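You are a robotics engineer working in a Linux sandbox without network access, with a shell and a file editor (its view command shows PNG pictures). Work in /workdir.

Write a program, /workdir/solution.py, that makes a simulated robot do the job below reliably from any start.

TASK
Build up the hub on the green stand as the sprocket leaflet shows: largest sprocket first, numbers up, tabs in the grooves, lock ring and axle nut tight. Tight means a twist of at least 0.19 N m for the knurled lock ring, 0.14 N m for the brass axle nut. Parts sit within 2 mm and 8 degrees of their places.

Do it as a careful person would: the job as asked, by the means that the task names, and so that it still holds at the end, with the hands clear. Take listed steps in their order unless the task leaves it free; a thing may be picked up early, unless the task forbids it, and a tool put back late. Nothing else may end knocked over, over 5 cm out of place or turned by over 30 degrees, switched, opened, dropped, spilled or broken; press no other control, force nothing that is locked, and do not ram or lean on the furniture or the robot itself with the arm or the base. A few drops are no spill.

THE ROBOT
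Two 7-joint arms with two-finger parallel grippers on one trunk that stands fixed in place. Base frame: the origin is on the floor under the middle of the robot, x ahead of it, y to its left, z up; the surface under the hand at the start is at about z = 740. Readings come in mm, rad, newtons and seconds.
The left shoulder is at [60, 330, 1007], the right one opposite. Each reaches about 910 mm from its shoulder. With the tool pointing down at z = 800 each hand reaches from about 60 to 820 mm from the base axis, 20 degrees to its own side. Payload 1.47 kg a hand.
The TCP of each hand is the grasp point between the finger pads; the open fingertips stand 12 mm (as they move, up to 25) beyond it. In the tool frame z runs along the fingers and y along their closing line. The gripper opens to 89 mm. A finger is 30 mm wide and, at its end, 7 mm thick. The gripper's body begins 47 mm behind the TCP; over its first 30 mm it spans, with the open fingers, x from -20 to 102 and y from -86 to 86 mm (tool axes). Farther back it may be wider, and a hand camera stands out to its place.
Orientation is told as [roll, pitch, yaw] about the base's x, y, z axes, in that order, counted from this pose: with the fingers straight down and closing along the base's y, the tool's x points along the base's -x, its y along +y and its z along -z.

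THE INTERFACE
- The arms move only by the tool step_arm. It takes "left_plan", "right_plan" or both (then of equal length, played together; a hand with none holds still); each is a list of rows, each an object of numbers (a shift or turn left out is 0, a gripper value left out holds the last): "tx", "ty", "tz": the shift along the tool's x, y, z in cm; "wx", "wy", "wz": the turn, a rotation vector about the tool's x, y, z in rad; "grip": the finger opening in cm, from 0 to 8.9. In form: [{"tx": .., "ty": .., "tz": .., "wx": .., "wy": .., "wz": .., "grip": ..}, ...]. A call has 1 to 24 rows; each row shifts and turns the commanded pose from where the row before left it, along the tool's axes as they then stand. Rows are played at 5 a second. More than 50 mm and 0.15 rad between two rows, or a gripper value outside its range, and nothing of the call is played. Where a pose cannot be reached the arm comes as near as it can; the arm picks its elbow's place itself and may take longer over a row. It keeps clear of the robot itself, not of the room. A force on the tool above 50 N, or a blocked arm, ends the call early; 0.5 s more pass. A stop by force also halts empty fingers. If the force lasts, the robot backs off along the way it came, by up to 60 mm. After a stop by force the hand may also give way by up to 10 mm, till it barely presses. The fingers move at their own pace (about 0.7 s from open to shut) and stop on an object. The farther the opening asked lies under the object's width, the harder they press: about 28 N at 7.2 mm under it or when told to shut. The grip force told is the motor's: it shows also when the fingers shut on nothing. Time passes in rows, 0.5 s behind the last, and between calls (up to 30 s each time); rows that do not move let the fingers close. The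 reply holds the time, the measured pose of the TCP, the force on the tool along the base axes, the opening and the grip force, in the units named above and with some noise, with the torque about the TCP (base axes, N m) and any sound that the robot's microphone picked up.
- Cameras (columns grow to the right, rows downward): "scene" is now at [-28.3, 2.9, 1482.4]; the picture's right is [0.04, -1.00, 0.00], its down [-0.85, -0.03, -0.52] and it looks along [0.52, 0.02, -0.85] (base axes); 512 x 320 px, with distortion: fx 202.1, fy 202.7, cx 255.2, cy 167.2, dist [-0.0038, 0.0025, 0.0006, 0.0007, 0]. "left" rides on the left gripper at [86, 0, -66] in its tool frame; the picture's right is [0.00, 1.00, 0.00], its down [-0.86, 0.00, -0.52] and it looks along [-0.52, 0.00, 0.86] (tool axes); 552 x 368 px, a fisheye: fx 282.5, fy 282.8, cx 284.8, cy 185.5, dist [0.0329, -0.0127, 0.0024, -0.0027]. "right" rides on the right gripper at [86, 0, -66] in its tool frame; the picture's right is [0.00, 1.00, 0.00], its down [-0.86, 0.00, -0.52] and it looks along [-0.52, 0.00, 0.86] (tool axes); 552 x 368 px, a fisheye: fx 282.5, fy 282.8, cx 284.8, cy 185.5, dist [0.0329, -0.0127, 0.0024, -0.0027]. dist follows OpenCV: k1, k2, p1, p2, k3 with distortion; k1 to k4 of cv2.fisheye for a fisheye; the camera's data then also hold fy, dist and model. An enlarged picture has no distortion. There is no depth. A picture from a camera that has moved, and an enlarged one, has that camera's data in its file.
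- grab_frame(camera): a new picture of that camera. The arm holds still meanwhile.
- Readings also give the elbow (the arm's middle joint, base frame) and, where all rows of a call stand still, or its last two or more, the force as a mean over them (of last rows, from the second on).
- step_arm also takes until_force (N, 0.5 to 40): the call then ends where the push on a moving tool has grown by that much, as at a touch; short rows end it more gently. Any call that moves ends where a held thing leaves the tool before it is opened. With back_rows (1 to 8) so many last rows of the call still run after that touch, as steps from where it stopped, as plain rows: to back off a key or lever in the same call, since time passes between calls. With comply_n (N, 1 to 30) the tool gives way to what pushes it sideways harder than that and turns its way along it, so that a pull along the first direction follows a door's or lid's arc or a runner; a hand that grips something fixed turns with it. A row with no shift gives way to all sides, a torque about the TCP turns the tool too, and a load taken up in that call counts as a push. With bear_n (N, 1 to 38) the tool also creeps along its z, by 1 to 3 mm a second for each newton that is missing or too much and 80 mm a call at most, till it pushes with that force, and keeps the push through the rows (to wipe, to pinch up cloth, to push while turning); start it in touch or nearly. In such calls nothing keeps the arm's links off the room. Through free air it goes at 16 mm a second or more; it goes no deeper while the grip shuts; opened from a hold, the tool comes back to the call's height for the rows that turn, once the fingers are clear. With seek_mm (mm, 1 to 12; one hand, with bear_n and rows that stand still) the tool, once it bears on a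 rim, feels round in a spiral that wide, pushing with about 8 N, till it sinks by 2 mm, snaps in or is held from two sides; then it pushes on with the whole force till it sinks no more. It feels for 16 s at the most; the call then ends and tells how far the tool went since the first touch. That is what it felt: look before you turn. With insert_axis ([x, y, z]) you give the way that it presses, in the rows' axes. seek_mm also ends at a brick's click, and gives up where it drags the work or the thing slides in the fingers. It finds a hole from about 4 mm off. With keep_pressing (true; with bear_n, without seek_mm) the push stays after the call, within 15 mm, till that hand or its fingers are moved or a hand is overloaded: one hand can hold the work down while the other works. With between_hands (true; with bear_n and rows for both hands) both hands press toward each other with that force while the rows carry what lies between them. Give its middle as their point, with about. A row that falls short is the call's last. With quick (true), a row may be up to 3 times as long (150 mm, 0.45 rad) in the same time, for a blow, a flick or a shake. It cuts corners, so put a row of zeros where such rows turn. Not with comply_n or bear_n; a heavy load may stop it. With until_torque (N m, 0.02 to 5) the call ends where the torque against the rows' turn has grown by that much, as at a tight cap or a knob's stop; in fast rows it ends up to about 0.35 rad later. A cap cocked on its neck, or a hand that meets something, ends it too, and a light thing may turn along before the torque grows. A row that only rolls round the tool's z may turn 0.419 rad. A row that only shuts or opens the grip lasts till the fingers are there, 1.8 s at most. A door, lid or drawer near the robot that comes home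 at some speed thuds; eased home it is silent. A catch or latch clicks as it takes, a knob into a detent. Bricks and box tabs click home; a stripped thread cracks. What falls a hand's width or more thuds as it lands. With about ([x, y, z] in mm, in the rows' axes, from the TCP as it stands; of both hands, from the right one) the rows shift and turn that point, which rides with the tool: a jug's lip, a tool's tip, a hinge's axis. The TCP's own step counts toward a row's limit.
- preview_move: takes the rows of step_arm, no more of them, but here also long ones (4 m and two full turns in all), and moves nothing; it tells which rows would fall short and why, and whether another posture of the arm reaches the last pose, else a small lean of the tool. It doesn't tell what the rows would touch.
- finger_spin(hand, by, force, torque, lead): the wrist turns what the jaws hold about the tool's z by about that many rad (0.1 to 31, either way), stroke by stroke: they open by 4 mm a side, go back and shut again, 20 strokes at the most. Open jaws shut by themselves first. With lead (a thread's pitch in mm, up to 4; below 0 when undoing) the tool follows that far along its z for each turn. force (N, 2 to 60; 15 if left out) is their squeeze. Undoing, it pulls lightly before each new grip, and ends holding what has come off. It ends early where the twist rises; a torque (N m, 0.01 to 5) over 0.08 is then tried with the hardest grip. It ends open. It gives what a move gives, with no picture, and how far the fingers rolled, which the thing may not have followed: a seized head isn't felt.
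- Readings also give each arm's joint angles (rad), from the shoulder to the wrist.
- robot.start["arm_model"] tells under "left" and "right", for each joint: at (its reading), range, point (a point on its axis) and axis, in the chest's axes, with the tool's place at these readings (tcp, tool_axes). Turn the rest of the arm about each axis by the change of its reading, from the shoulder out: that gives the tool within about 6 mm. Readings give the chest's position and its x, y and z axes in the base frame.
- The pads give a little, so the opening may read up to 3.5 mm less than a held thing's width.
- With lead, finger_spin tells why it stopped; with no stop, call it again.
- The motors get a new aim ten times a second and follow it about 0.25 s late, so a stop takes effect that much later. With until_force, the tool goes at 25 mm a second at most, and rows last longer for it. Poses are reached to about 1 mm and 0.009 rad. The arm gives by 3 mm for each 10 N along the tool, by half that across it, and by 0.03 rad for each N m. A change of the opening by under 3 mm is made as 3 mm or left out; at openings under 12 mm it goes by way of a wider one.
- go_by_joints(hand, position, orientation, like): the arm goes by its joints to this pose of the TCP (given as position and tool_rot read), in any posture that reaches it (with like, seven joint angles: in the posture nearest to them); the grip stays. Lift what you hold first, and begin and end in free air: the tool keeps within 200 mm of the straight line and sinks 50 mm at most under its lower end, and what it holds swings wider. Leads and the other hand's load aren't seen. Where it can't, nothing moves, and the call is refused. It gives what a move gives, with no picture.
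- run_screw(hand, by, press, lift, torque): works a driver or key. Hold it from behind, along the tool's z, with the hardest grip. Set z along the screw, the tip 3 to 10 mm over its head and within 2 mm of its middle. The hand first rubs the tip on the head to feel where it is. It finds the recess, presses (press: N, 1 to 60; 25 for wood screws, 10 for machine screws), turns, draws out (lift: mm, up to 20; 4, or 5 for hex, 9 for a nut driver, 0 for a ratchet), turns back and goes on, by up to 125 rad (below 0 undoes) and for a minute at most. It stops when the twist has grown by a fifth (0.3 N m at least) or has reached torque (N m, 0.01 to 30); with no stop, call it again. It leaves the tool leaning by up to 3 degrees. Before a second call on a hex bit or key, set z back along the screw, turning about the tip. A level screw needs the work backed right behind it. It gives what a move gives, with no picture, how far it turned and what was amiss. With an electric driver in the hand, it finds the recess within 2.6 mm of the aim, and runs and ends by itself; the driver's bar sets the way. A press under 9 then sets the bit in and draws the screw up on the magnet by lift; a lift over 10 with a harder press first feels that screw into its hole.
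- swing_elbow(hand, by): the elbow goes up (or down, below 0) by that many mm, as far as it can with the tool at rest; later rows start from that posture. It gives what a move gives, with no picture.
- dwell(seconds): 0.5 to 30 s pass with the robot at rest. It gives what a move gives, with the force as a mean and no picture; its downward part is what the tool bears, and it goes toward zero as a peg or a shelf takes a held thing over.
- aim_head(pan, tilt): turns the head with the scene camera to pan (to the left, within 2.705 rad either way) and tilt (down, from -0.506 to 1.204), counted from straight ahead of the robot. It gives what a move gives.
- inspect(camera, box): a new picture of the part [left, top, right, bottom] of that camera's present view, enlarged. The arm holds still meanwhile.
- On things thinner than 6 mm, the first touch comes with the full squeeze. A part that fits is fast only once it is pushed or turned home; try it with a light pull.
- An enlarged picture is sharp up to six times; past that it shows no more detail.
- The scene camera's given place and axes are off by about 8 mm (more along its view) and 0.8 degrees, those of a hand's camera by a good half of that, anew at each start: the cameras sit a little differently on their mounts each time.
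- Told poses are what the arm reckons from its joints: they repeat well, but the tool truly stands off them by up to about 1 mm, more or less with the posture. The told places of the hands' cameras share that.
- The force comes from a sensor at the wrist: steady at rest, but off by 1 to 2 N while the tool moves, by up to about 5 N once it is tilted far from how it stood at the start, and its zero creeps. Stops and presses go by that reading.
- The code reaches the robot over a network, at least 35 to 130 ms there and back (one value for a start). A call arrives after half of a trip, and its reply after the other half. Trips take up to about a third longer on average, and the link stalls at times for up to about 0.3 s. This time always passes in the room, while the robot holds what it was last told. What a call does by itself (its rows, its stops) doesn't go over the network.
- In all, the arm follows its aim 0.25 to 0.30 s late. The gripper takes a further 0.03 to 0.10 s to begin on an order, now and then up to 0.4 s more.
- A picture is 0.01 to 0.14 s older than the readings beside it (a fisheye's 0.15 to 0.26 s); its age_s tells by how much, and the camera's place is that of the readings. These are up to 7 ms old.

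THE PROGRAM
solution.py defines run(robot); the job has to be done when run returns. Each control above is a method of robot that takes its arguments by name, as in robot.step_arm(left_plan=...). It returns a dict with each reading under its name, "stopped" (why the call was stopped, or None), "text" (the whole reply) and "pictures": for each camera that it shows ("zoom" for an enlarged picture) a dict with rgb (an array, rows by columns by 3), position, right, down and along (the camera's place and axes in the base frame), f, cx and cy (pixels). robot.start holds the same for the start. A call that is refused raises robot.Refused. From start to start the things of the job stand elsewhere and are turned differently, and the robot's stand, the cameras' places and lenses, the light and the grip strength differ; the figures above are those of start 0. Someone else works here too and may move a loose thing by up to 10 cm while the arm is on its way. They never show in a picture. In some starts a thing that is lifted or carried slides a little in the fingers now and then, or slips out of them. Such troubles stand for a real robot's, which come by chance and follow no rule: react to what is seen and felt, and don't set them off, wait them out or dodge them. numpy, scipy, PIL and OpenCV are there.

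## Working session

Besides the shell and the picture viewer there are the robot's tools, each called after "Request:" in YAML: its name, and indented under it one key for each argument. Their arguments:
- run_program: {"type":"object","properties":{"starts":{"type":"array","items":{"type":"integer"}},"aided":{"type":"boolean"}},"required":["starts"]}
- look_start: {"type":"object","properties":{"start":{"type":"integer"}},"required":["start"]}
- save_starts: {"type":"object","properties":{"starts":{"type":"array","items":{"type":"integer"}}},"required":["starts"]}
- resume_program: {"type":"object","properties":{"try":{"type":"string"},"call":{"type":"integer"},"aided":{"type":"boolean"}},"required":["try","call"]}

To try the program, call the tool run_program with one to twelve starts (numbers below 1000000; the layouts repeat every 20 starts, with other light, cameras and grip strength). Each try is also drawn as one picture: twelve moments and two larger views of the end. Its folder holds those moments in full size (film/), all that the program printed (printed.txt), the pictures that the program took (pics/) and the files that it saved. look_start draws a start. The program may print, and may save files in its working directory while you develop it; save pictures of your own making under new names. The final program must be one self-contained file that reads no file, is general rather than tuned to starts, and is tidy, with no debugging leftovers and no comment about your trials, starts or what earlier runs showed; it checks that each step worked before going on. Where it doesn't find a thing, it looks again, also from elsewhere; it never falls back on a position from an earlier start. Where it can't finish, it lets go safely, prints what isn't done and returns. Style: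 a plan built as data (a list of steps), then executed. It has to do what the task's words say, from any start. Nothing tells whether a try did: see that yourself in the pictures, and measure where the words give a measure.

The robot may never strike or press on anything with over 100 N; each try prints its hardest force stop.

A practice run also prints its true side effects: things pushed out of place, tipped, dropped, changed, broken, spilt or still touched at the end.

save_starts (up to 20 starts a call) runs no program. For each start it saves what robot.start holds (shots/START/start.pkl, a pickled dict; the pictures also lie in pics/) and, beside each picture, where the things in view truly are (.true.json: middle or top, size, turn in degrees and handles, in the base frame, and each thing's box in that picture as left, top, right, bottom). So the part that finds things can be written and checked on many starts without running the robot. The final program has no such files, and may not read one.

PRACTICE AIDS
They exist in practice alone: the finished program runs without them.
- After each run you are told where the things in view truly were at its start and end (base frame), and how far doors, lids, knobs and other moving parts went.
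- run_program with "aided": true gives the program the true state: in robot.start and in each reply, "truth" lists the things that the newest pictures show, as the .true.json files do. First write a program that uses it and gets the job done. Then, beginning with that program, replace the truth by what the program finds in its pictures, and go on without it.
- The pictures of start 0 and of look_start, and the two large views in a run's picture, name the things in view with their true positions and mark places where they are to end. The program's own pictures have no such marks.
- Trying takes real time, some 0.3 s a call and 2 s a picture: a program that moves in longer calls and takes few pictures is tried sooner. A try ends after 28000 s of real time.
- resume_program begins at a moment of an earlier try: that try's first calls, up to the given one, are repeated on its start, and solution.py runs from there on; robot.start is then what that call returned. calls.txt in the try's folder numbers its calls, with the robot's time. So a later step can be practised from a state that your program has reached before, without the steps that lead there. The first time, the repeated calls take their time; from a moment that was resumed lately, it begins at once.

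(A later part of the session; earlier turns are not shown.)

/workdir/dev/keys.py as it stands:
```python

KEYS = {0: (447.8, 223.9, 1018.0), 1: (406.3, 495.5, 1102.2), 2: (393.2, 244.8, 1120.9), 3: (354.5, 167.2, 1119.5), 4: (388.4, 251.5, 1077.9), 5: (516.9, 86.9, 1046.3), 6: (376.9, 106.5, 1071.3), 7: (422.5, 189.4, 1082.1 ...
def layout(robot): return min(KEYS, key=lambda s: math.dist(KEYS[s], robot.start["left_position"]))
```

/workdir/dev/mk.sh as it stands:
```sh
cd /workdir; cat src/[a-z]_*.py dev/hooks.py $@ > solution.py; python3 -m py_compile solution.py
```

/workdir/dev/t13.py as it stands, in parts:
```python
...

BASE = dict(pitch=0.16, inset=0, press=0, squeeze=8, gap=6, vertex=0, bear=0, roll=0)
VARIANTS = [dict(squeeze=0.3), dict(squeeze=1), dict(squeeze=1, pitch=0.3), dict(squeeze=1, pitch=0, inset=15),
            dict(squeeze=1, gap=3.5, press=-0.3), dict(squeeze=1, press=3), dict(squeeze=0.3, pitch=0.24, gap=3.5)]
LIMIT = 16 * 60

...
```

```bash
cd /workdir; sed -n 400,600p src/g_job.py
```

```text
        note("hook", arm.name, arm.heading(tool), tool.R[2, 2], (sighting.pose.p - self.hub.p))
        try:
            arm.move(self.way_in(tool, grasp, 10), until_force=6)
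            if not arm.feel(tool, 2.5, step=1):
                arm.feel(tool + -16 * UP, 2.5, step=1)
            arm.move(arm.aim + 0.5 * UP)
            if grasp.width:
                arm.grip(8)
            start = arm.aim.p
            arm.feel(arm.aim + self.freest_way(arm, grasp, sighting), 5, step=3)
            arm.feel(arm.aim + -16 * UP, 2.5, step=1)
            note("dragged", start - tool.p, arm.aim.p - start, arm.opening)
        finally:
            arm.grip(grasp.opening)
            end = arm.aim.p
            arm.feel(self.way_in(arm.aim, grasp, HOVER), 12, step=5)
        self.forget(sighting)
        self.remember(kind, (sighting.pose + (end - start)).at_height(self.hub.p[2] + BOARD + kind.height))

    def pick(self, arm, grasp, sighting):
        kind, pose = sighting.kind, sighting.pose
        note("grasp", arm.name, arm.heading(pose * grasp.tool), grasp.tool.inv.p, self.room(self.swept(pose * grasp.tool, grasp), pose.p, self.done), 'REVERSED' * sighting.reversed)
        arm.move(self.way_in(pose * grasp.tool, grasp, CLOSE), until_force=8)
        pose = self.second_look(sighting, arm.look(pose.p, kind.radius + 9))
        arm.move(self.way_in(pose * grasp.tool, grasp, 14), until_force=8)
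        self.close_on(arm, kind, grasp, pose)
        self.hold = Hold(arm, kind, grasp, arm.pose.inv * pose, pose, sighting.reversed)
        if self.on_peg(kind, pose):
            self.obstacles.append((*pose.p[:2], min(kind.radius, 24), 0, pose.p[2]))
        if self.feel(arm.aim + 10 * UP, 12):
            raise Trouble(f"the {kind.name} does not come free")
        arm.move(self.way_in(arm.aim, grasp, HOVER - 10))
        self.forget(sighting)

    def close_on(self, arm, kind, grasp, pose):
        arm.feel(pose * grasp.tool, 3)
        short = (pose.inv * arm.pose).p[2] - grasp.tool.p[2]
        if short > 4:
            tips = arm.pose([[-8, side * (arm.opening / 2 + 4), fingertip(arm.opening)] for side in (-1, 1)])
            self.obstacles += [(x, y, 10, z - 10, z + 5) for x, y, z in tips]
            raise Trouble(f"the fingers do not get down to the {kind.name}")
        width = arm.grip(grasp.width - 8)
        note("closed", short, width - grasp.width, arm.reading("wrist_force"))
        if not -3.5 < width - grasp.width < 2:
            raise Trouble(f"the fingers did not close on the {kind.name} as they should")

    def gripping(self):
        return abs(self.hold.arm.opening - self.hold.grasp.width) < 4

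    def feel(self, goal, force, step=2.0):
        """A guarded move with a part in the fingers."""
        touched = self.hold.arm.feel(goal, force, step)
        if not self.gripping():
            raise Trouble(f"the {self.hold.kind.name} slipped out")
        return touched

    def let_go(self):
        arm, grasp = self.hold.arm, self.hold.grasp
        self.hold = None
        arm.grip(grasp.opening)
        arm.move(arm.aim + 45 * UP, step=20)

    # ---- turning over

    @staticmethod
    def way_out(arm, tool):
        """From the meeting of the hands: straight back, then with the fingers turned down."""
        back = tool + [0, arm.side * 150, 0]
        axis = np.cross(tool.R[:, 2], -UP)
        return [back, Pose(back.p, turn(*axis / np.linalg.norm(axis) * math.acos(-tool.R[2, 2])) @ tool.R)]

    def meeting(self, taker):
        """The tool's pose that stands the held part on edge between the arms, and the other hand's
        grasp from behind it, with its fingers across those of the first."""
        hold, giver, options = self.hold, self.hold.arm, []
        behind = Pose([0, 0, -hold.kind.height], turn(x=math.pi))
        holding = hand_points(hold.grasp.width)
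        gaps = [cdist(holding, (hold.part * behind * grasp.tool)(hand_points(grasp.opening))).min()
                for grasp in hold.kind.grasps]
        for spin in spins(36):
            part = Pose([500, 0, self.hub.p[2] + 200], turn(x=-giver.side * math.pi / 2) @ turn(z=spin))
            for grasp in [grasp for grasp, gap in zip(hold.kind.grasps, gaps) if gap > 0.8 * max(gaps)]:
                tools = {giver: part * hold.part.inv, taker: part * behind * grasp.tool}
                if all(abs(tool.R[2, 1]) < 0.98 for tool in tools.values()):
                    cost = sum(3 * tool.R[2, 2] - tool.R[2, 0] for tool in tools.values())
                    options.append((cost, tools, grasp, part * behind))
        for _, tools, grasp, part in sorted(options, key=lambda option: option[0]):
            if all(arm.reaches(goal) for arm, tool in tools.items() for goal in [tool] + self.way_out(arm, tool)):
                return tools[giver], grasp, part
        raise Trouble(f"the hands cannot meet to turn the {hold.kind.name} over")

    def take_over(self, taker, grasp, pose):
        """Closes the other hand on the held part, which it expects at this pose, and gives its hold."""
        kind, out = self.hold.kind, pose.R[:, 2]
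        taker.move(*self.way_out(taker, pose * grasp.tool)[::-1], pose * grasp.tool + 100 * out, opening=89)
        view = taker.look(pose.p, kind.radius + 20)
        seen = Sighting(kind, *best_of(fit_part(view, kind, pose, 8, tilt) for tilt in (0, 0.15)), view)
        seen = seen if shows_number(view, kind, seen.pose) else upside_down(seen)
        grasp = min(kind.grasps, key=lambda other: angle_between(seen.pose * other.tool, taker.aim))
        taker.move(seen.pose * grasp.tool + CLOSE * out, opening=grasp.opening)
        pairs = [(view, seen.shape), (taker.look(pose.p, kind.radius + 9), seen.shape)]
        pose, support = refine(pairs, seen.pose, leeway(kind, 2, 2, 0.02))
        note("behind", (seen.pose.inv * pose).p, seen.score, support, seen.reversed)
        if support < 0.4:
            raise Trouble(f"the {kind.name} is not seen in the other hand")
        taker.move(pose * grasp.tool + 14 * out)
        self.close_on(taker, kind, grasp, pose)
        return Hold(taker, kind, grasp, taker.pose.inv * pose, self.hold.origin, seen.reversed)

    def turn_over(self):
        """Passes the part to the other hand, which takes it from its other side."""
        giver, taker = sorted(self.arms, key=lambda arm: arm is not self.hold.arm)
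        tool, grasp, pose = self.meeting(taker)
        back, down = self.way_out(giver, tool)
        self.travel(giver, down)
        giver.move(back, tool, step=30)
        idle, opening = taker, grasp.opening
        try:
            opening, self.hold = self.hold.grasp.opening, self.take_over(taker, grasp, pose)
            self.working, idle = taker, giver
        finally:
            idle.grip(opening)
            idle.move(*self.way_out(idle, idle.aim), idle.parking, step=20)
            self.working.move(*self.way_out(self.working, self.working.aim), step=30)

    # ---- setting aside

    def free_spots(self):
        """The tool's poses that have the held part, as it is turned now, on free pieces of the board."""
        hold, arm, things = self.hold, self.hold.arm, self.loose_things()
        lying = arm.aim * hold.part
        foot = lying([0, 0, -hold.kind.height]) - hold.kind.radius * math.sin(lying.tilt) * UP
        spots = [self.bench([x, y, BOARD]) for x in np.arange(BOARD_LOW[0] + 35, BOARD_HIGH[0] - 60, 15)
                 for y in range(-300, 301, 15) if 180 < math.hypot(x, y) < 300]
        ample = hold.kind.radius + 25
        spots.sort(key=lambda spot: 0.02 * np.linalg.norm(spot - foot) - min(clearance(spot[None], things), ample))
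        for spot in spots:
            tool = arm.aim + (spot - foot)
            if clearance(spot[None], things) > hold.kind.radius and arm.reaches(tool):
                if self.room(self.swept(tool, hold.grasp), [0, 0], self.done) > 6:
                    yield tool

    def put_down(self, tools):
        """Sets the held part down with the first of these poses of the tool that the arm gets to."""
        hold, arm = self.hold, self.hold.arm
        for tool in tools:
            with suppress(OutOfReach):
                self.travel(arm, tool + (hold.kind.radius + 10) * UP)
                self.feel(tool + -2 * UP, 3, step=1.5)
                self.remember(hold.kind, arm.pose * hold.part)
                return self.let_go()
        raise Trouble(f"there is no free place for the {hold.kind.name}")

    def put_back(self):
        """Sets the held part down where it was taken from, or else on a free place."""
        self.put_down(chain([self.hold.origin * self.hold.part.inv], self.free_spots()))

    def clear_sleeve(self):
        """Moves the sleeve away if the sprockets would overhang it, and tells whether it is clear."""
        if not self.hold:
            sighting = self.find(SLEEVE)
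            choice = self.choose_grasp(SLEEVE, sighting.pose, len(self.plan))
            if choice and choice[2] >= 12 and not choice[1].slanted:
                self.remember(SLEEVE, sighting.pose)
                return True
            self.take(sighting)
        if not self.hold:
            return False
        self.put_down(self.free_spots())
        return True

    # ---- fitting

    def over_hub(self, height, shift=(0, 0), twist=0.0):
        """The tool's pose that has the held part on the hub's axis, its underside at this height."""
        hold = self.hold
        return self.hubs[hold.arm] * level([*shift, height + hold.kind.height], hold.yaw + twist) * hold.part.inv

    def underside(self):
        """Where the middle of the held part's underside is, in the hub's frame."""
        hold = self.hold
        return (self.hubs[hold.arm].inv * hold.arm.pose * hold.part)([0, 0, -hold.kind.height])

    def choose_turn(self):
        """Turns the part as the leaflet shows it, or else as its tabs and the arm's reach allow."""
        hold, arm = self.hold, self.hold.arm
        if hold.kind is SLEEVE and hold.part.inv(CAMERA_MOUNT.p)[2] < -SLEEVE.height / 2:
            hold.part = hold.part * Pose([0, 0, -SLEEVE.height], turn(x=math.pi))
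        first = 0.0 if hold.kind.keyed else (self.hub.inv * hold.origin).yaw
        if hold.kind.corners:
            first -= wrap(first, 2 * math.pi / hold.kind.corners)
        hold.yaw = 0.0
        natural = arm.side * natural_heading(self.over_hub(0)) - arm.heading(self.over_hub(0))
        count = 3 if hold.kind.keyed else hold.kind.corners or 24
        others = sorted(spins(count), key=lambda yaw: abs(wrap(yaw - natural)))
        for hold.yaw in others if hold.kind is SLEEVE else [first] + others:
            if all(map(arm.reaches, (self.over_hub(SHOULDER / 2), self.over_hub(AXLE_TOP + 40), self.viewpoint()))):
                return
        raise Trouble(f"the hub is out of reach with the {hold.kind.name}")

    def viewpoint(self):
```

```bash
cd /workdir; cat src/e_parts.py src/d_robot.py
```

```text
# ---------------------------------------------------------------- the parts and how to hold them

TABLE, BOARD, STAND_TOP = -134.3, -125.3, -111.0        # heights in the hub's frame
BOARD_LOW, BOARD_HIGH, STAND_HALF = np.array([-172, -381]), np.array([159, 381]), 57


@dataclass(frozen=True)
class Grasp:
    tool: Pose              # in the part's frame
    width: float
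    slanted: bool = False   # the hand comes in along its fingers, not from straight above
    drags: bool = False     # it only serves to pull the part along
    handicap: float = 0.0

    @property
    def opening(self):
        return min(89.0, self.width + 6)


def upright_grasp(yaw, width, depth, offset=0.0):
    """Fingers straight down, their tips `depth` under the part's top."""
    axes = tool_axes(yaw)
    return Grasp(Pose(-axes @ [offset, 0, fingertip(width) - depth], axes), width, handicap=0.3 * abs(offset))


def corner_grasp(yaw, pitch, width, depth, inset=0.0, **more):
    """Fingers leaning, their lowest corners `depth` under the part's top."""
    axes = tool_axes(yaw, pitch)
    corner = turn(z=yaw) @ [inset, 0, -depth]
    return Grasp(Pose(corner - axes @ [-15, 0, fingertip(width)], axes), width, **more)


def rim_grasps(radius, directions, depth):
    """Grasps across a rim, in the directions in which it is narrowest and lies flat on the pads. With
    nothing under the part the fingers are upright; on a surface only their corners get low enough."""
    half = math.pi / directions
    yaws, width = spins(directions, math.pi / 2 + half), 2 * radius * math.cos(half)
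    return dict(grasps=[upright_grasp(yaw, width, depth) for yaw in yaws],
                low_grasps=[corner_grasp(yaw, 0.16, width, 4) for yaw in yaws])


def window_grasps(width, first):
    """Grasps by the middle, through two windows, for what is wider than the jaws."""
    return dict(grasps=[corner_grasp(yaw, math.pi / 4, width, 7) for yaw in spins(6, first)],
                low_grasps=[corner_grasp(yaw, 0.38, width, 4, 1) for yaw in spins(6, first)])


def tumbled_grasps(pose):
    """Grasps from straight above for the sleeve where it leans or lies on its side."""
    middle, fall = pose([0, 0, -6]), math.atan2(pose.R[1, 2], pose.R[0, 2])
    tools = [Pose(middle - axes @ [offset, 0, fingertip(18) - 5], axes)
             for axes in (tool_axes(fall), tool_axes(fall + math.pi)) for offset in (0, -10, 10)]
    return [Grasp(pose.inv * tool, 18, handicap=0.3 * abs((tool.inv(middle))[0])) for tool in tools]


def hooks(kind, pose):
    """Holds for reaching under the stack: shut fingers in the part's bore, or round a small part."""
    width, inset = (0, 0) if kind.bore > 10 else (22, 4)
    middle = level(pose([0, 0, -kind.height / 2]))
    tools = [middle * corner_grasp(yaw, pitch, width, 0, inset).tool for pitch in (0.9, 0.65) for yaw in spins(24)]
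    return [Grasp(pose.inv * tool, width, slanted=True, drags=True) for tool in tools]


@dataclass(frozen=True, eq=False)
class Kind:
    name: str
    shape: Callable
    radius: float
    bore: float
    height: float
    perch: float                # its top over the board while it sits on its peg
    grasps: list
    low_grasps: list = None     # for when it is off its peg, if those differ
    corners: int = 0            # how often its outline repeats; 0 if it is round
    keyed: bool = False         # it has tabs, and a number by one of them
    face: tuple = (0, 0)        # the radii between which its colour is judged, or its number is printed
    tint: Callable = None       # of (redder, yellower) than its surroundings: 0 to 1
    tilts: tuple = (0.15, 0.3, 0.5, 0.7)    # how far it may lean where it has been dropped

    @property
    def tops(self):
        """The heights of its top on its peg, on the board and on the table, in the hub's frame."""
        return BOARD + self.perch, BOARD + self.height, TABLE + self.height


def ramp(value, none, full):
    return np.clip((value - none) / (full - none), 0, 1)


def sprocket(teeth):
    radius, root = pitch_radius(teeth) + 2.25, pitch_radius(teeth) - 4.05
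    if teeth > 21:
        grasps = window_grasps(47.0, 0)
    else:
        grasps = rim_grasps(radius, 12 if teeth >= 19 else 18, 5.5 if teeth > 12 else 4.2)
    middle, half = root - 2.35 if teeth >= 19 else (15.6 + root) / 2, min(2.2, (root - 15.6) / 4)
    return Kind(f"{teeth}-tooth sprocket", sprocket_shape(teeth), radius, 15.6, 2, 14, **grasps,
                corners=teeth, keyed=True, face=(middle - half, middle + half))


GUARD = Kind("spoke guard", guard_shape(), 61.5, 17.5, 2, 14, **window_grasps(55.6, math.pi / 6), corners=6)
SPROCKETS = [sprocket(teeth) for teeth in (28, 24, 21, 19, 17, 15, 13, 12)]
SPACER = Kind("spacer ring", ring_shape(21.0, 17.5, 2.3), 21, 17.5, 2.85, 12.9, **rim_grasps(21, 18, 3.7),
              face=(18, 20.5), tint=lambda redder, yellower: ramp(redder, 0.1, 0.3))
LOCK_RING = Kind("lock ring", ring_shape(20.87, 14.72, 8.6), 21, 14.7, 9, 17, rim_grasps(21, 12, 6)["grasps"],
                 face=(15.5, 20), tint=lambda redder, yellower: ramp(yellower, 0, -0.15))
SLEEVE = Kind("sleeve", sleeve_shape(), 9, 5.3, 12, 17,
              [upright_grasp(yaw, 18, 8, offset) for offset in (0, -10, 10) for yaw in spins(24)]
              + [corner_grasp(yaw, pitch, 18, 10, 4, slanted=True, handicap=3.5 + 8 * pitch)
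                 for pitch in (0.25, 0.45) for yaw in spins(24)],
              face=(5.8, 8.2), tint=lambda redder, yellower: ramp(yellower, 0.02, -0.12),
              tilts=(0.3, 0.55, 0.8, math.pi / 2))
NUT = Kind("axle nut", nut_shape(), 9.7, 5, 9, 17, [upright_grasp(yaw, 16.8, 6) for yaw in spins(6, math.pi / 2)],
           corners=6, face=(5.8, 8.0), tint=lambda redder, yellower: ramp(yellower, 0.02, 0.15))


@dataclass(frozen=True)
class Step:
    kind: Kind
    mouth: float        # the height on the hub at which its bore has to find the shaft
    seat: float         # the height of its underside when it is home
    torque: float = 0   # N m, for the parts that are screwed on

    @property
    def top(self):
        return self.seat + self.kind.height


def build_plan():
    """The leaflet's steps."""
    stack = [GUARD, SPROCKETS[0]]
    for kind in SPROCKETS[1:]:
        stack += [SPACER, kind]
    plan, height = [], SHOULDER
    for kind in stack:
        plan.append(Step(kind, BODY_TOP, height))
        height += kind.height
    return plan + [Step(LOCK_RING, THREAD_TOP, height, torque=0.28),
                   Step(SLEEVE, AXLE_TOP, THREAD_TOP),
                   Step(NUT, AXLE_TOP, THREAD_TOP + SLEEVE.height, torque=0.2)]


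# ---------------------------------------------------------------- room for the hand

def block(xs, ys, zs):
    ticks = [np.linspace(a, b, 2 + int(abs(b - a) / 9)) for a, b in (xs, ys, zs)]
    return np.stack(np.meshgrid(*ticks), -1).reshape(-1, 3)


def hand_points(opening):
    """Points that fill the hand, in the tool frame."""
    y, tip = opening / 2, fingertip(opening)
    knuckle = np.array([0, 55 + 0.37 * opening, -36 - 0.38 * opening])
    link = np.linspace([0, y + 16, tip - 42], knuckle, 7)
    finger = np.vstack([block((-15, 15), (y, y + 7), (tip - 40, tip)),
                        block((-10, 10), (y + 7, y + 14), (tip - 42, tip - 10)), link + [7, 0, 0], link - [7, 0, 0],
                        block((-7, 7), (knuckle[1],) * 2, (knuckle[2] - 20, knuckle[2]))])
    body = [block((-21 - 0.16 * back, 31 + 0.07 * back), (-53, 53), (-47 - back,) * 2) for back in range(0, 161, 16)]
    return np.vstack([finger, finger * [1, -1, 1], *body,
                      block((-59, -34), (-18, 18), (-124, -83)), block((82, 114), (-15, 15), (-102, -66))])


def box_clearance(points, low, high, top):
    """The least distance from the points to a box with these corners that stands on the table."""
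    beside = np.maximum(low - points[:, :2], points[:, :2] - high).max(1)
    return np.maximum(beside, points[:, 2] - top).min()


def clearance(points, columns):
    """The least distance from the points to upright columns (x, y, radius, low, high)."""
    x, y, radius, low, high = np.reshape(columns, (-1, 5)).T[:, :, None]
    beside = np.hypot(points[:, 0] - x, points[:, 1] - y) - radius
    beyond = np.maximum(low - points[:, 2], points[:, 2] - high)
    outside, inside = np.hypot(np.maximum(beside, 0), np.maximum(beyond, 0)), np.minimum(np.maximum(beside, beyond), 0)
    return float((outside + inside).min(initial=np.inf))


# ---------------------------------------------------------------- the robot

class Trouble(Exception):
    """A step did not go as it should."""


class OutOfReach(Trouble):
    """An arm does not get to a pose."""


class Missing(Trouble):
    """A search has been in vain."""


class Link:
    """Calls the robot's controls and keeps the newest value of each reading."""

    def __init__(self, robot):
        self.robot, self.reply = robot, robot.start

    def __call__(self, control, **arguments):
        try:
            reply = getattr(self.robot, control)(**arguments)
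        except self.robot.Refused as refusal:
            raise Trouble(f"{control} was refused: {refusal}")
        self.reply = {**self.reply, **reply}
        return reply


class Head:
    def __init__(self, link):
        self.link, self.whole = link, link.robot.start["pictures"]["scene"]

    @staticmethod
    def camera(picture):
        return Pose(picture["position"], np.column_stack([picture[k] for k in ("right", "down", "along")]))

    def aim(self, pan, tilt):
        self.link("aim_head", pan=pan, tilt=tilt)
        self.whole = self.link("grab_frame", camera="scene")["pictures"]["scene"]

    def look(self, points=None):
        """An enlarged view of the points, or of all that the camera sees. None if they lie outside it."""
        size = np.array(self.whole["rgb"].shape[1::-1])
        low, high = np.zeros(2), size
        if points is not None:
            uv = View(self.whole, self.camera(self.whole)).pixels(points)
            low, high = np.clip(uv.min(0), 0, size), np.clip(uv.max(0), 0, size)
        if min(high - low) < 12:
            return None
        picture = self.link("inspect", camera="scene", box=[int(v) for v in (*low, *high)])["pictures"]["zoom"]
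        return View(picture, self.camera(picture))


class Arm:
    def __init__(self, link, name):
        self.link, self.name, self.side = link, name, 1 if name == "left" else -1
        self.lens, self.model = link.robot.start["pictures"][name], link.robot.start["arm_model"][name]
        self.mount, self.aim, self.rests = CAMERA_MOUNT, self.pose, 1
        self.missed = []        # goals that it has lately failed to reach

    def reading(self, name):
        return np.array(self.link.reply[f"{self.name}_{name}"], float)

    @property
    def pose(self):
        turned = Rotation.from_euler("xyz", self.reading("tool_rot")).as_matrix()
        return Pose(self.reading("position"), turned @ TOOL_DOWN)

    @property
    def opening(self):
        return float(self.reading("grip_width"))

    def heading(self, tool):
        """The tool's yaw, counted so that the wrist never turns through its end stop."""
        middle = 2.4 * self.side
        return middle + wrap(math.atan2(-tool.R[0, 1], tool.R[1, 1]) - middle)

    def rows_through(self, goals, step, swing=0.14, sink=25.0):
        """Rows along the straight ways from goal to goal, and the pose that they command. They are
        rounded as the robot rounds them, and each makes up for the rounding of the one before."""
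        aim, rows = self.aim, []
        for goal in goals:
            start = aim
            spin = self.heading(goal) - self.heading(start)
            lean = rotvec((turn(z=spin) @ start.R).T @ goal.R)
            count = math.ceil(max(np.linalg.norm(goal.p - start.p) / step, (start.p[2] - goal.p[2]) / sink,
                                  (abs(spin) + np.linalg.norm(lean)) / swing, 0.5))
            for share in np.arange(1, count + 1) / count:
                axes = turn(z=share * spin) @ start.R @ turn(*share * lean)
                row = aim.inv * Pose(start.p + share * (goal.p - start.p), axes)
                shift, twist = np.round(row.p, 1), np.round(rotvec(row.R), 3)
                rows.append(dict(zip(("tx", "ty", "tz", "wx", "wy", "wz"), map(float, [*shift / 10, *twist]))))
                aim = aim * Pose(shift, turn(*twist))
        return rows, aim

    def play(self, rows, **stops):
        """Plays the rows and returns why they were stopped, or None."""
        for first in range(0, len(rows), 24):
            stopped = self.link("step_arm", **{f"{self.name}_plan": rows[first:first + 24]}, **stops)["stopped"]
            if stopped:
                return stopped
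        return None

    def move(self, *goals, step=45.0, opening=None, **stops):
        """Goes through free air, from goal to goal, and comes to rest. The poses reached scatter
        about the commanded ones, so their running mean keeps `aim` true."""
        rows, self.aim = self.rows_through(goals, step)
        if opening is not None:
            rows[0]["grip"] = round(opening / 10, 2)
        stopped = self.play(rows + [{}, {}], **stops)
        miss = self.aim.inv * self.pose
        if stopped or np.linalg.norm(miss.p) > 5 or angle_between(self.aim, self.pose) > 0.04:
            self.aim, self.rests = self.pose, 1
            if stopped and "left the tool" in stopped:
                raise Trouble(f"the part slipped out of the {self.name} hand")
            self.missed.append(goals[-1])
            raise OutOfReach(f"the {self.name} arm did not get there: {stopped or 'it fell short'}")
        self.rests = min(self.rests + 1, 4)
        self.aim = self.aim * Pose(miss.p / self.rests, turn(*rotvec(miss.R) / self.rests))

    def feel(self, goal, force, step=2.0):
        """Goes towards the goal and tells whether a touch stopped it."""
        start = self.aim
        rows, self.aim = self.rows_through([goal], step)
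        if not self.play(rows, until_force=force):
            return False
        way = self.aim.p - start.p
        self.aim, self.rests = Pose(start.p + way * ((self.pose.p - start.p) @ way) / (way @ way), self.aim.R), 1
        return True

    def grip(self, opening):
        self.play([{"grip": round(opening / 10, 2)}, {}, {}])
        return self.opening

    def spin(self, turns, **limit):
        """Turns what the fingers hold along a thread of 1 mm pitch, or back. Returns the turns that
        were made and why they ended early, or None."""
        start, made, stopped = self.pose.p[2], 0.0, None
        for _ in range(6):
            left = (abs(turns) - made) * 2 * math.pi
            if stopped or left < 0.5:
                break
            if made:
                self.move(self.aim.at_height(start - math.copysign(made, turns)))
            reply = self.link("finger_spin", hand=self.name, by=math.copysign(min(left, 31), turns),
                              lead=math.copysign(1, turns), **limit)
            made, stopped = made + abs(reply["fingers rolled"]) / (2 * math.pi), reply["stopped"]
            note("spun", made, self.pose.p[2] - start, self.opening, stopped)
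            self.unwind()
        return made, stopped

    def unwind(self):
        """Rolls the wrist back to the middle of its range."""
        roll = self.side * self.reading("joint angles")[6]
        count = math.ceil(abs(roll) / 0.4 + 1e-9)
        self.play([{"wz": round(roll / count, 3)}] * count + [{}, {}])
        self.aim = self.pose

    def posture_for(self, goal):
        """Joint angles for the goal with the elbow up, and how far they leave the tool from it."""
        bearing = self.side * -math.atan2(goal.p[1] - self.model["point"][0][1], goal.p[0] - self.model["point"][0][0])
        roll = wrap(bearing + self.side * self.heading(goal) - math.pi)
        angles = np.array([bearing + 0.3, 0, -0.3, 1.9, 0, 1.2, roll])
        chest = Pose(self.link.reply["chest position"], np.transpose(self.link.reply["chest axes"]))
        for _ in range(30):
            frame, joints = chest, []
            for angle, at, point, axis in zip(angles, self.model["at"], self.model["point"], self.model["axis"]):
                joints.append((frame(point), frame.R @ axis))
                frame = frame * Pose(point, turn(*np.multiply(axis, angle - at))) * Pose(np.negative(point))
            tool = frame * Pose(self.model["tcp"], np.transpose(self.model["tool_axes"]))
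            slopes = np.array([[*np.cross(axis, tool.p - point), *300 * axis] for point, axis in joints]).T
            slopes[:, 2] = 0
            miss = np.append(goal.p - tool.p, 300 * rotvec(goal.R @ tool.R.T))
            change = slopes.T @ np.linalg.solve(slopes @ slopes.T + 100 * np.eye(6), miss)
            angles += change * min(1.0, 0.3 / (np.abs(change).max() + 1e-9))
        return angles, np.linalg.norm(miss)

    def reaches(self, goal):
        """Whether the arm gets to the goal in its working posture, away from the wrist's end stops."""
        if any(math.dist(goal.p, missed.p) < 100 and angle_between(goal, missed) < 0.3 for missed in self.missed):
            return False
        angles, miss = self.posture_for(goal)
        low, high = np.transpose(self.model["range"])
        free = (low + 0.25 < angles) & (angles < high - 0.25)
        return miss < 1 and 0.6 < angles[3] < high[3] - 0.015 and all(free[4:])

    def follows(self, *goals):
        """Whether the robot's own preview finds the way through the goals in reach."""
        reply = self.link("preview_move", **{f"{self.name}_plan": self.rows_through(goals, 200, 0.8, 200)[0]})
        return "fall short" not in reply["text"]

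    @property
    def parking(self):
        return Pose([280, 480 * self.side, 1020], tool_axes(self.side * 1.571))

    def unfold(self):
        """Goes to the parking place by the joints, into the posture that it works in."""
        self.link("go_by_joints", hand=self.name, position=self.parking.p.tolist(),
                  orientation=[0.0, 0.0, self.side * 1.571], like=self.posture_for(self.parking)[0].tolist())
        self.aim = self.parking

    def picture(self, point, radius):
        """An enlarged picture of what lies within `radius` of the point."""
        x, y, z = (self.pose * self.mount).inv(point)
        height, width = self.lens["rgb"].shape[:2]
        scale = self.lens["f"] * math.atan2(math.hypot(x, y), z) / (math.hypot(x, y) + 1e-9)
        half = float(np.clip(self.lens["f"] * radius / math.hypot(x, y, z), 46, height / 2))
        u = np.clip(self.lens["cx"] + scale * x, half, width - half)
        v = np.clip(self.lens["cy"] + scale * y, half, height - half)
        box = [int(round(edge)) for edge in (u - half, v - half, u + half, v + half)]
        return self.link("inspect", camera=self.name, box=box)["pictures"]["zoom"]

    def look(self, point, radius):
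        picture = self.picture(point, radius)
        return hand_view(picture, self.pose, self.mount, self.opening)

    def calibrate(self):
        """Finds the camera's true place on the hand from pictures of the fingers."""
        fits = []
        for opening in (30, 60, 89):
            self.grip(opening)
            picture = self.picture(self.pose([0, 0, fingertip(opening) - 8]), 24 + 0.55 * opening)
            fits.append(fit_mount(picture, self.opening))
        good = [mount for mount, support in fits if support > 0.75]
        if not good:
            raise Trouble(f"the {self.name} camera does not show its fingers clearly")
        self.mount = mean_pose(good)
```

```bash
cd /workdir; python3 - <<'E'
import re
s=open('dev/t13.py').read()
a=s.index("BASE = dict"); b=s.index("LIMIT =")
s=s[:a]+'''BASE = dict(pitch=0.16, inset=0, press=0, squeeze=2, gap=6, vertex=0, bear=0, roll=0)
VARIANTS = [dict(), dict(pitch=0.11), dict(pitch=0.21), dict(inset=3.5), dict(inset=-3), dict(vertex=1)]
'''+s[b:]
s=s.replace("LIMIT = 16 * 60","LIMIT = 18 * 60")
open('dev/t13.py','w').write(s)
E
sh dev/mk.sh dev/keys.py dev/t13.py; python3 -m py_compile solution.py
```

```text
(no output)
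```

Request:
run_program:
  starts: [403,2,7,0]
  aided: true

```text
start 403: the program ran to its end; ended at 771 s after 458 calls; force stops 1, the hardest at 50 N; side effects: none; picture: runs/048_start403/film.png
truly, at the start (base frame, mm): spoke guard middle [568.0, 270.0, 762.0], turned -90.0 degrees; twenty-eight-tooth sprocket middle [572.0, 120.0, 762.0], turned -90.0 degrees; spacer ring middle [352.0, 181.0, 760.0], turned -90.0 degrees; twenty-four-tooth sprocket middle [575.0, -340.0, 762.0], turned -90.0 degrees; spacer ring middle [358.0, 111.0, 760.0], turned -90.0 degrees; twenty-one-tooth sprocket middle [410.0, 265.0, 762.0], turned -90.0 degrees; spacer ring middle [358.0, 41.0, 760.0], turned -90.0 degrees; nineteen-tooth sprocket middle [585.0, -210.0, 762.0], turned -90.0 degrees; spacer ring middle [358.0, -123.0, 760.0], turned -90.0 degrees; seventeen-tooth sprocket middle [445.0, 139.0, 762.0], turned -90.0 degrees; spacer ring middle [365.0, -190.0, 760.0], turned -90.0 degrees; fifteen-tooth sprocket middle [485.0, -191.0, 762.0], turned -90.0 degrees; spacer ring middle [368.0, -258.0, 760.0], turned -90.0 degrees; thirteen-tooth sprocket middle [362.0, -41.0, 762.0], turned -90.0 degrees; spacer ring middle [380.0, -326.0, 760.0], turned -90.0 degrees; twelve-tooth sprocket middle [468.0, -286.0, 762.0], turned -90.0 degrees
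truly, at the end (base frame, mm): spoke guard middle [568.0, 270.0, 762.0], turned -90.0 degrees; twenty-eight-tooth sprocket middle [572.0, 120.0, 762.0], turned -90.0 degrees; spacer ring middle [352.0, 182.0, 760.0], turned -90.0 degrees; twenty-four-tooth sprocket middle [575.0, -340.0, 762.0], turned -90.0 degrees; spacer ring middle [358.0, 112.0, 760.0], turned -90.0 degrees; twenty-one-tooth sprocket middle [410.0, 265.0, 762.0], turned -90.0 degrees; spacer ring middle [358.0, 42.0, 760.0], turned -90.0 degrees; nineteen-tooth sprocket middle [585.0, -210.0, 762.0], turned -90.0 degrees; spacer ring middle [358.0, -122.0, 760.0], turned -90.0 degrees; seventeen-tooth sprocket middle [445.0, 139.0, 762.0], turned -90.0 degrees; spacer ring middle [365.0, -190.0, 760.0], turned -90.0 degrees; fifteen-tooth sprocket middle [485.0, -191.0, 762.0], turned -90.0 degrees; spacer ring middle [368.0, -258.0, 760.0], turned -90.0 degrees; thirteen-tooth sprocket middle [362.0, -41.0, 762.0], turned -90.0 degrees; spacer ring middle [380.0, -326.0, 760.0], turned -90.0 degrees; twelve-tooth sprocket middle [638.0, -97.0, 754.0], turned -116.0 degrees

start 2: the program ran to its end; ended at 525 s after 369 calls; force stops 0; side effects: none; picture: runs/048_start2/film.png
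truly, at the start (base frame, mm): spoke guard middle [518.0, 320.0, 762.0], turned -90.0 degrees; twenty-eight-tooth sprocket middle [522.0, 170.0, 762.0], turned -90.0 degrees; spacer ring middle [302.0, 231.0, 760.0], turned -90.0 degrees; twenty-four-tooth sprocket middle [525.0, -290.0, 762.0], turned -90.0 degrees; spacer ring middle [308.0, 161.0, 760.0], turned -90.0 degrees; twenty-one-tooth sprocket middle [360.0, 315.0, 762.0], turned -90.0 degrees; spacer ring middle [308.0, 91.0, 760.0], turned -90.0 degrees; nineteen-tooth sprocket middle [535.0, -160.0, 762.0], turned -90.0 degrees; spacer ring middle [308.0, -73.0, 760.0], turned -90.0 degrees; seventeen-tooth sprocket middle [395.0, 189.0, 762.0], turned -90.0 degrees; spacer ring middle [315.0, -141.0, 760.0], turned -90.0 degrees; fifteen-tooth sprocket middle [435.0, -141.0, 762.0], turned -90.0 degrees; spacer ring middle [318.0, -209.0, 760.0], turned -90.0 degrees; thirteen-tooth sprocket middle [312.0, 9.0, 762.0], turned -90.0 degrees; spacer ring middle [330.0, -277.0, 760.0], turned -90.0 degrees; twelve-tooth sprocket middle [418.0, -236.0, 762.0], turned -90.0 degrees
truly, at the end (base frame, mm): spoke guard middle [518.0, 320.0, 762.0], turned -90.0 degrees; twenty-eight-tooth sprocket middle [522.0, 170.0, 762.0], turned -90.0 degrees; spacer ring middle [302.0, 231.0, 760.0], turned -90.0 degrees; twenty-four-tooth sprocket middle [525.0, -290.0, 762.0], turned -90.0 degrees; spacer ring middle [308.0, 161.0, 760.0], turned -90.0 degrees; twenty-one-tooth sprocket middle [360.0, 315.0, 762.0], turned -90.0 degrees; spacer ring middle [308.0, 91.0, 760.0], turned -90.0 degrees; nineteen-tooth sprocket middle [535.0, -160.0, 762.0], turned -90.0 degrees; spacer ring middle [308.0,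 -73.0, 760.0], turned -90.0 degrees; seventeen-tooth sprocket middle [395.0, 189.0, 762.0], turned -90.0 degrees; spacer ring middle [315.0, -141.0, 760.0], turned -90.0 degrees; fifteen-tooth sprocket middle [519.0, -32.0, 750.0], turned -75.0 degrees; spacer ring middle [318.0, -209.0, 760.0], turned -90.0 degrees; thirteen-tooth sprocket middle [312.0, 9.0, 762.0], turned -90.0 degrees; spacer ring middle [330.0, -277.0, 760.0], turned -90.0 degrees; twelve-tooth sprocket middle [418.0, -236.0, 762.0], turned -90.0 degrees

start 7: the program ran to its end; ended at 1398 s after 1307 calls; force stops 0; side effects: none; picture: runs/048_start7/film.png
truly, at the start (base frame, mm): spoke guard middle [518.0, 320.0, 762.0], turned -90.0 degrees; twenty-eight-tooth sprocket middle [522.0, 170.0, 762.0], turned -90.0 degrees; spacer ring middle [302.0, 231.0, 760.0], turned -90.0 degrees; twenty-four-tooth sprocket middle [525.0, -290.0, 762.0], turned -90.0 degrees; spacer ring middle [308.0, 161.0, 760.0], turned -90.0 degrees; twenty-one-tooth sprocket middle [360.0, 315.0, 762.0], turned -90.0 degrees; spacer ring middle [308.0, 91.0, 760.0], turned -90.0 degrees; nineteen-tooth sprocket middle [535.0, -160.0, 762.0], turned -90.0 degrees; spacer ring middle [308.0, -73.0, 760.0], turned -90.0 degrees; seventeen-tooth sprocket middle [395.0, 189.0, 762.0], turned -90.0 degrees; spacer ring middle [315.0, -141.0, 760.0], turned -90.0 degrees; fifteen-tooth sprocket middle [435.0, -141.0, 762.0], turned -90.0 degrees; spacer ring middle [318.0, -209.0, 760.0], turned -90.0 degrees; thirteen-tooth sprocket middle [312.0, 9.0, 762.0], turned -90.0 degrees; spacer ring middle [330.0, -277.0, 760.0], turned -90.0 degrees; twelve-tooth sprocket middle [418.0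, -236.0, 762.0], turned -90.0 degrees
truly, at the end (base frame, mm): spoke guard middle [518.0, 320.0, 762.0], turned -90.0 degrees; twenty-eight-tooth sprocket middle [522.0, 170.0, 762.0], turned -90.0 degrees; spacer ring middle [302.0, 231.0, 760.0], turned -90.0 degrees; twenty-four-tooth sprocket middle [525.0, -290.0, 762.0], turned -90.0 degrees; spacer ring middle [308.0, 161.0, 760.0], turned -90.0 degrees; twenty-one-tooth sprocket middle [360.0, 315.0, 762.0], turned -90.0 degrees; spacer ring middle [308.0, 91.0, 760.0], turned -90.0 degrees; nineteen-tooth sprocket middle [535.0, -160.0, 762.0], turned -90.0 degrees; spacer ring middle [308.0, -73.0, 760.0], turned -90.0 degrees; seventeen-tooth sprocket middle [395.0, 189.0, 762.0], turned -90.0 degrees; spacer ring middle [315.0, -141.0, 760.0], turned -90.0 degrees; fifteen-tooth sprocket middle [435.0, -141.0, 762.0], turned -90.0 degrees; spacer ring middle [318.0, -209.0, 760.0], turned -90.0 degrees; thirteen-tooth sprocket middle [522.0, -47.0, 750.0], turned -94.0 degrees; spacer ring middle [330.0, -277.0, 760.0], turned -90.0 degrees; twelve-tooth sprocket middle [418.0, -236.0, 762.0], turned -90.0 degrees

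start 0: the program ran to its end; ended at 516 s after 364 calls; force stops 1, the hardest at 50 N; side effects: none; picture: runs/048_start0/film.png
truly, at the start (base frame, mm): spoke guard middle [518.0, 270.0, 762.0], turned -90.0 degrees; twenty-eight-tooth sprocket middle [522.0, 120.0, 762.0], turned -90.0 degrees; spacer ring middle [302.0, 181.0, 760.0], turned -90.0 degrees; twenty-four-tooth sprocket middle [525.0, -340.0, 762.0], turned -90.0 degrees; spacer ring middle [308.0, 111.0, 760.0], turned -90.0 degrees; twenty-one-tooth sprocket middle [360.0, 265.0, 762.0], turned -90.0 degrees; spacer ring middle [308.0, 41.0, 760.0], turned -90.0 degrees; nineteen-tooth sprocket middle [535.0, -210.0, 762.0], turned -90.0 degrees; spacer ring middle [308.0, -123.0, 760.0], turned -90.0 degrees; seventeen-tooth sprocket middle [395.0, 139.0, 762.0], turned -90.0 degrees; spacer ring middle [315.0, -191.0, 760.0], turned -90.0 degrees; fifteen-tooth sprocket middle [435.0, -191.0, 762.0], turned -90.0 degrees; spacer ring middle [318.0, -259.0, 760.0], turned -90.0 degrees; thirteen-tooth sprocket middle [312.0, -41.0, 762.0], turned -90.0 degrees; spacer ring middle [330.0, -327.0, 760.0], turned -90.0 degrees; twelve-tooth sprocket middle [418.0, -286.0, 762.0], turned -90.0 degrees
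truly, at the end (base frame, mm): spoke guard middle [518.0, 270.0, 762.0], turned -90.0 degrees; twenty-eight-tooth sprocket middle [522.0, 120.0, 762.0], turned -90.0 degrees; spacer ring middle [302.0, 182.0, 760.0], turned -90.0 degrees; twenty-four-tooth sprocket middle [525.0, -340.0, 762.0], turned -90.0 degrees; spacer ring middle [308.0, 112.0, 760.0], turned -90.0 degrees; twenty-one-tooth sprocket middle [360.0, 265.0, 762.0], turned -90.0 degrees; spacer ring middle [308.0, 42.0, 760.0], turned -90.0 degrees; nineteen-tooth sprocket middle [535.0, -210.0, 762.0], turned -90.0 degrees; spacer ring middle [308.0, -122.0, 760.0], turned -90.0 degrees; seventeen-tooth sprocket middle [524.0, -54.0, 750.0], turned -110.0 degrees; spacer ring middle [315.0, -190.0, 760.0], turned -90.0 degrees; fifteen-tooth sprocket middle [435.0, -191.0, 762.0], turned -90.0 degrees; spacer ring middle [318.0, -258.0, 760.0], turned -90.0 degrees; thirteen-tooth sprocket middle [312.0, -41.0, 762.0], turned -90.0 degrees; spacer ring middle [330.0, -326.0, 760.0], turned -90.0 degrees; twelve-tooth sprocket middle [418.0, -286.0, 762.0], turned -90.0 degrees
```

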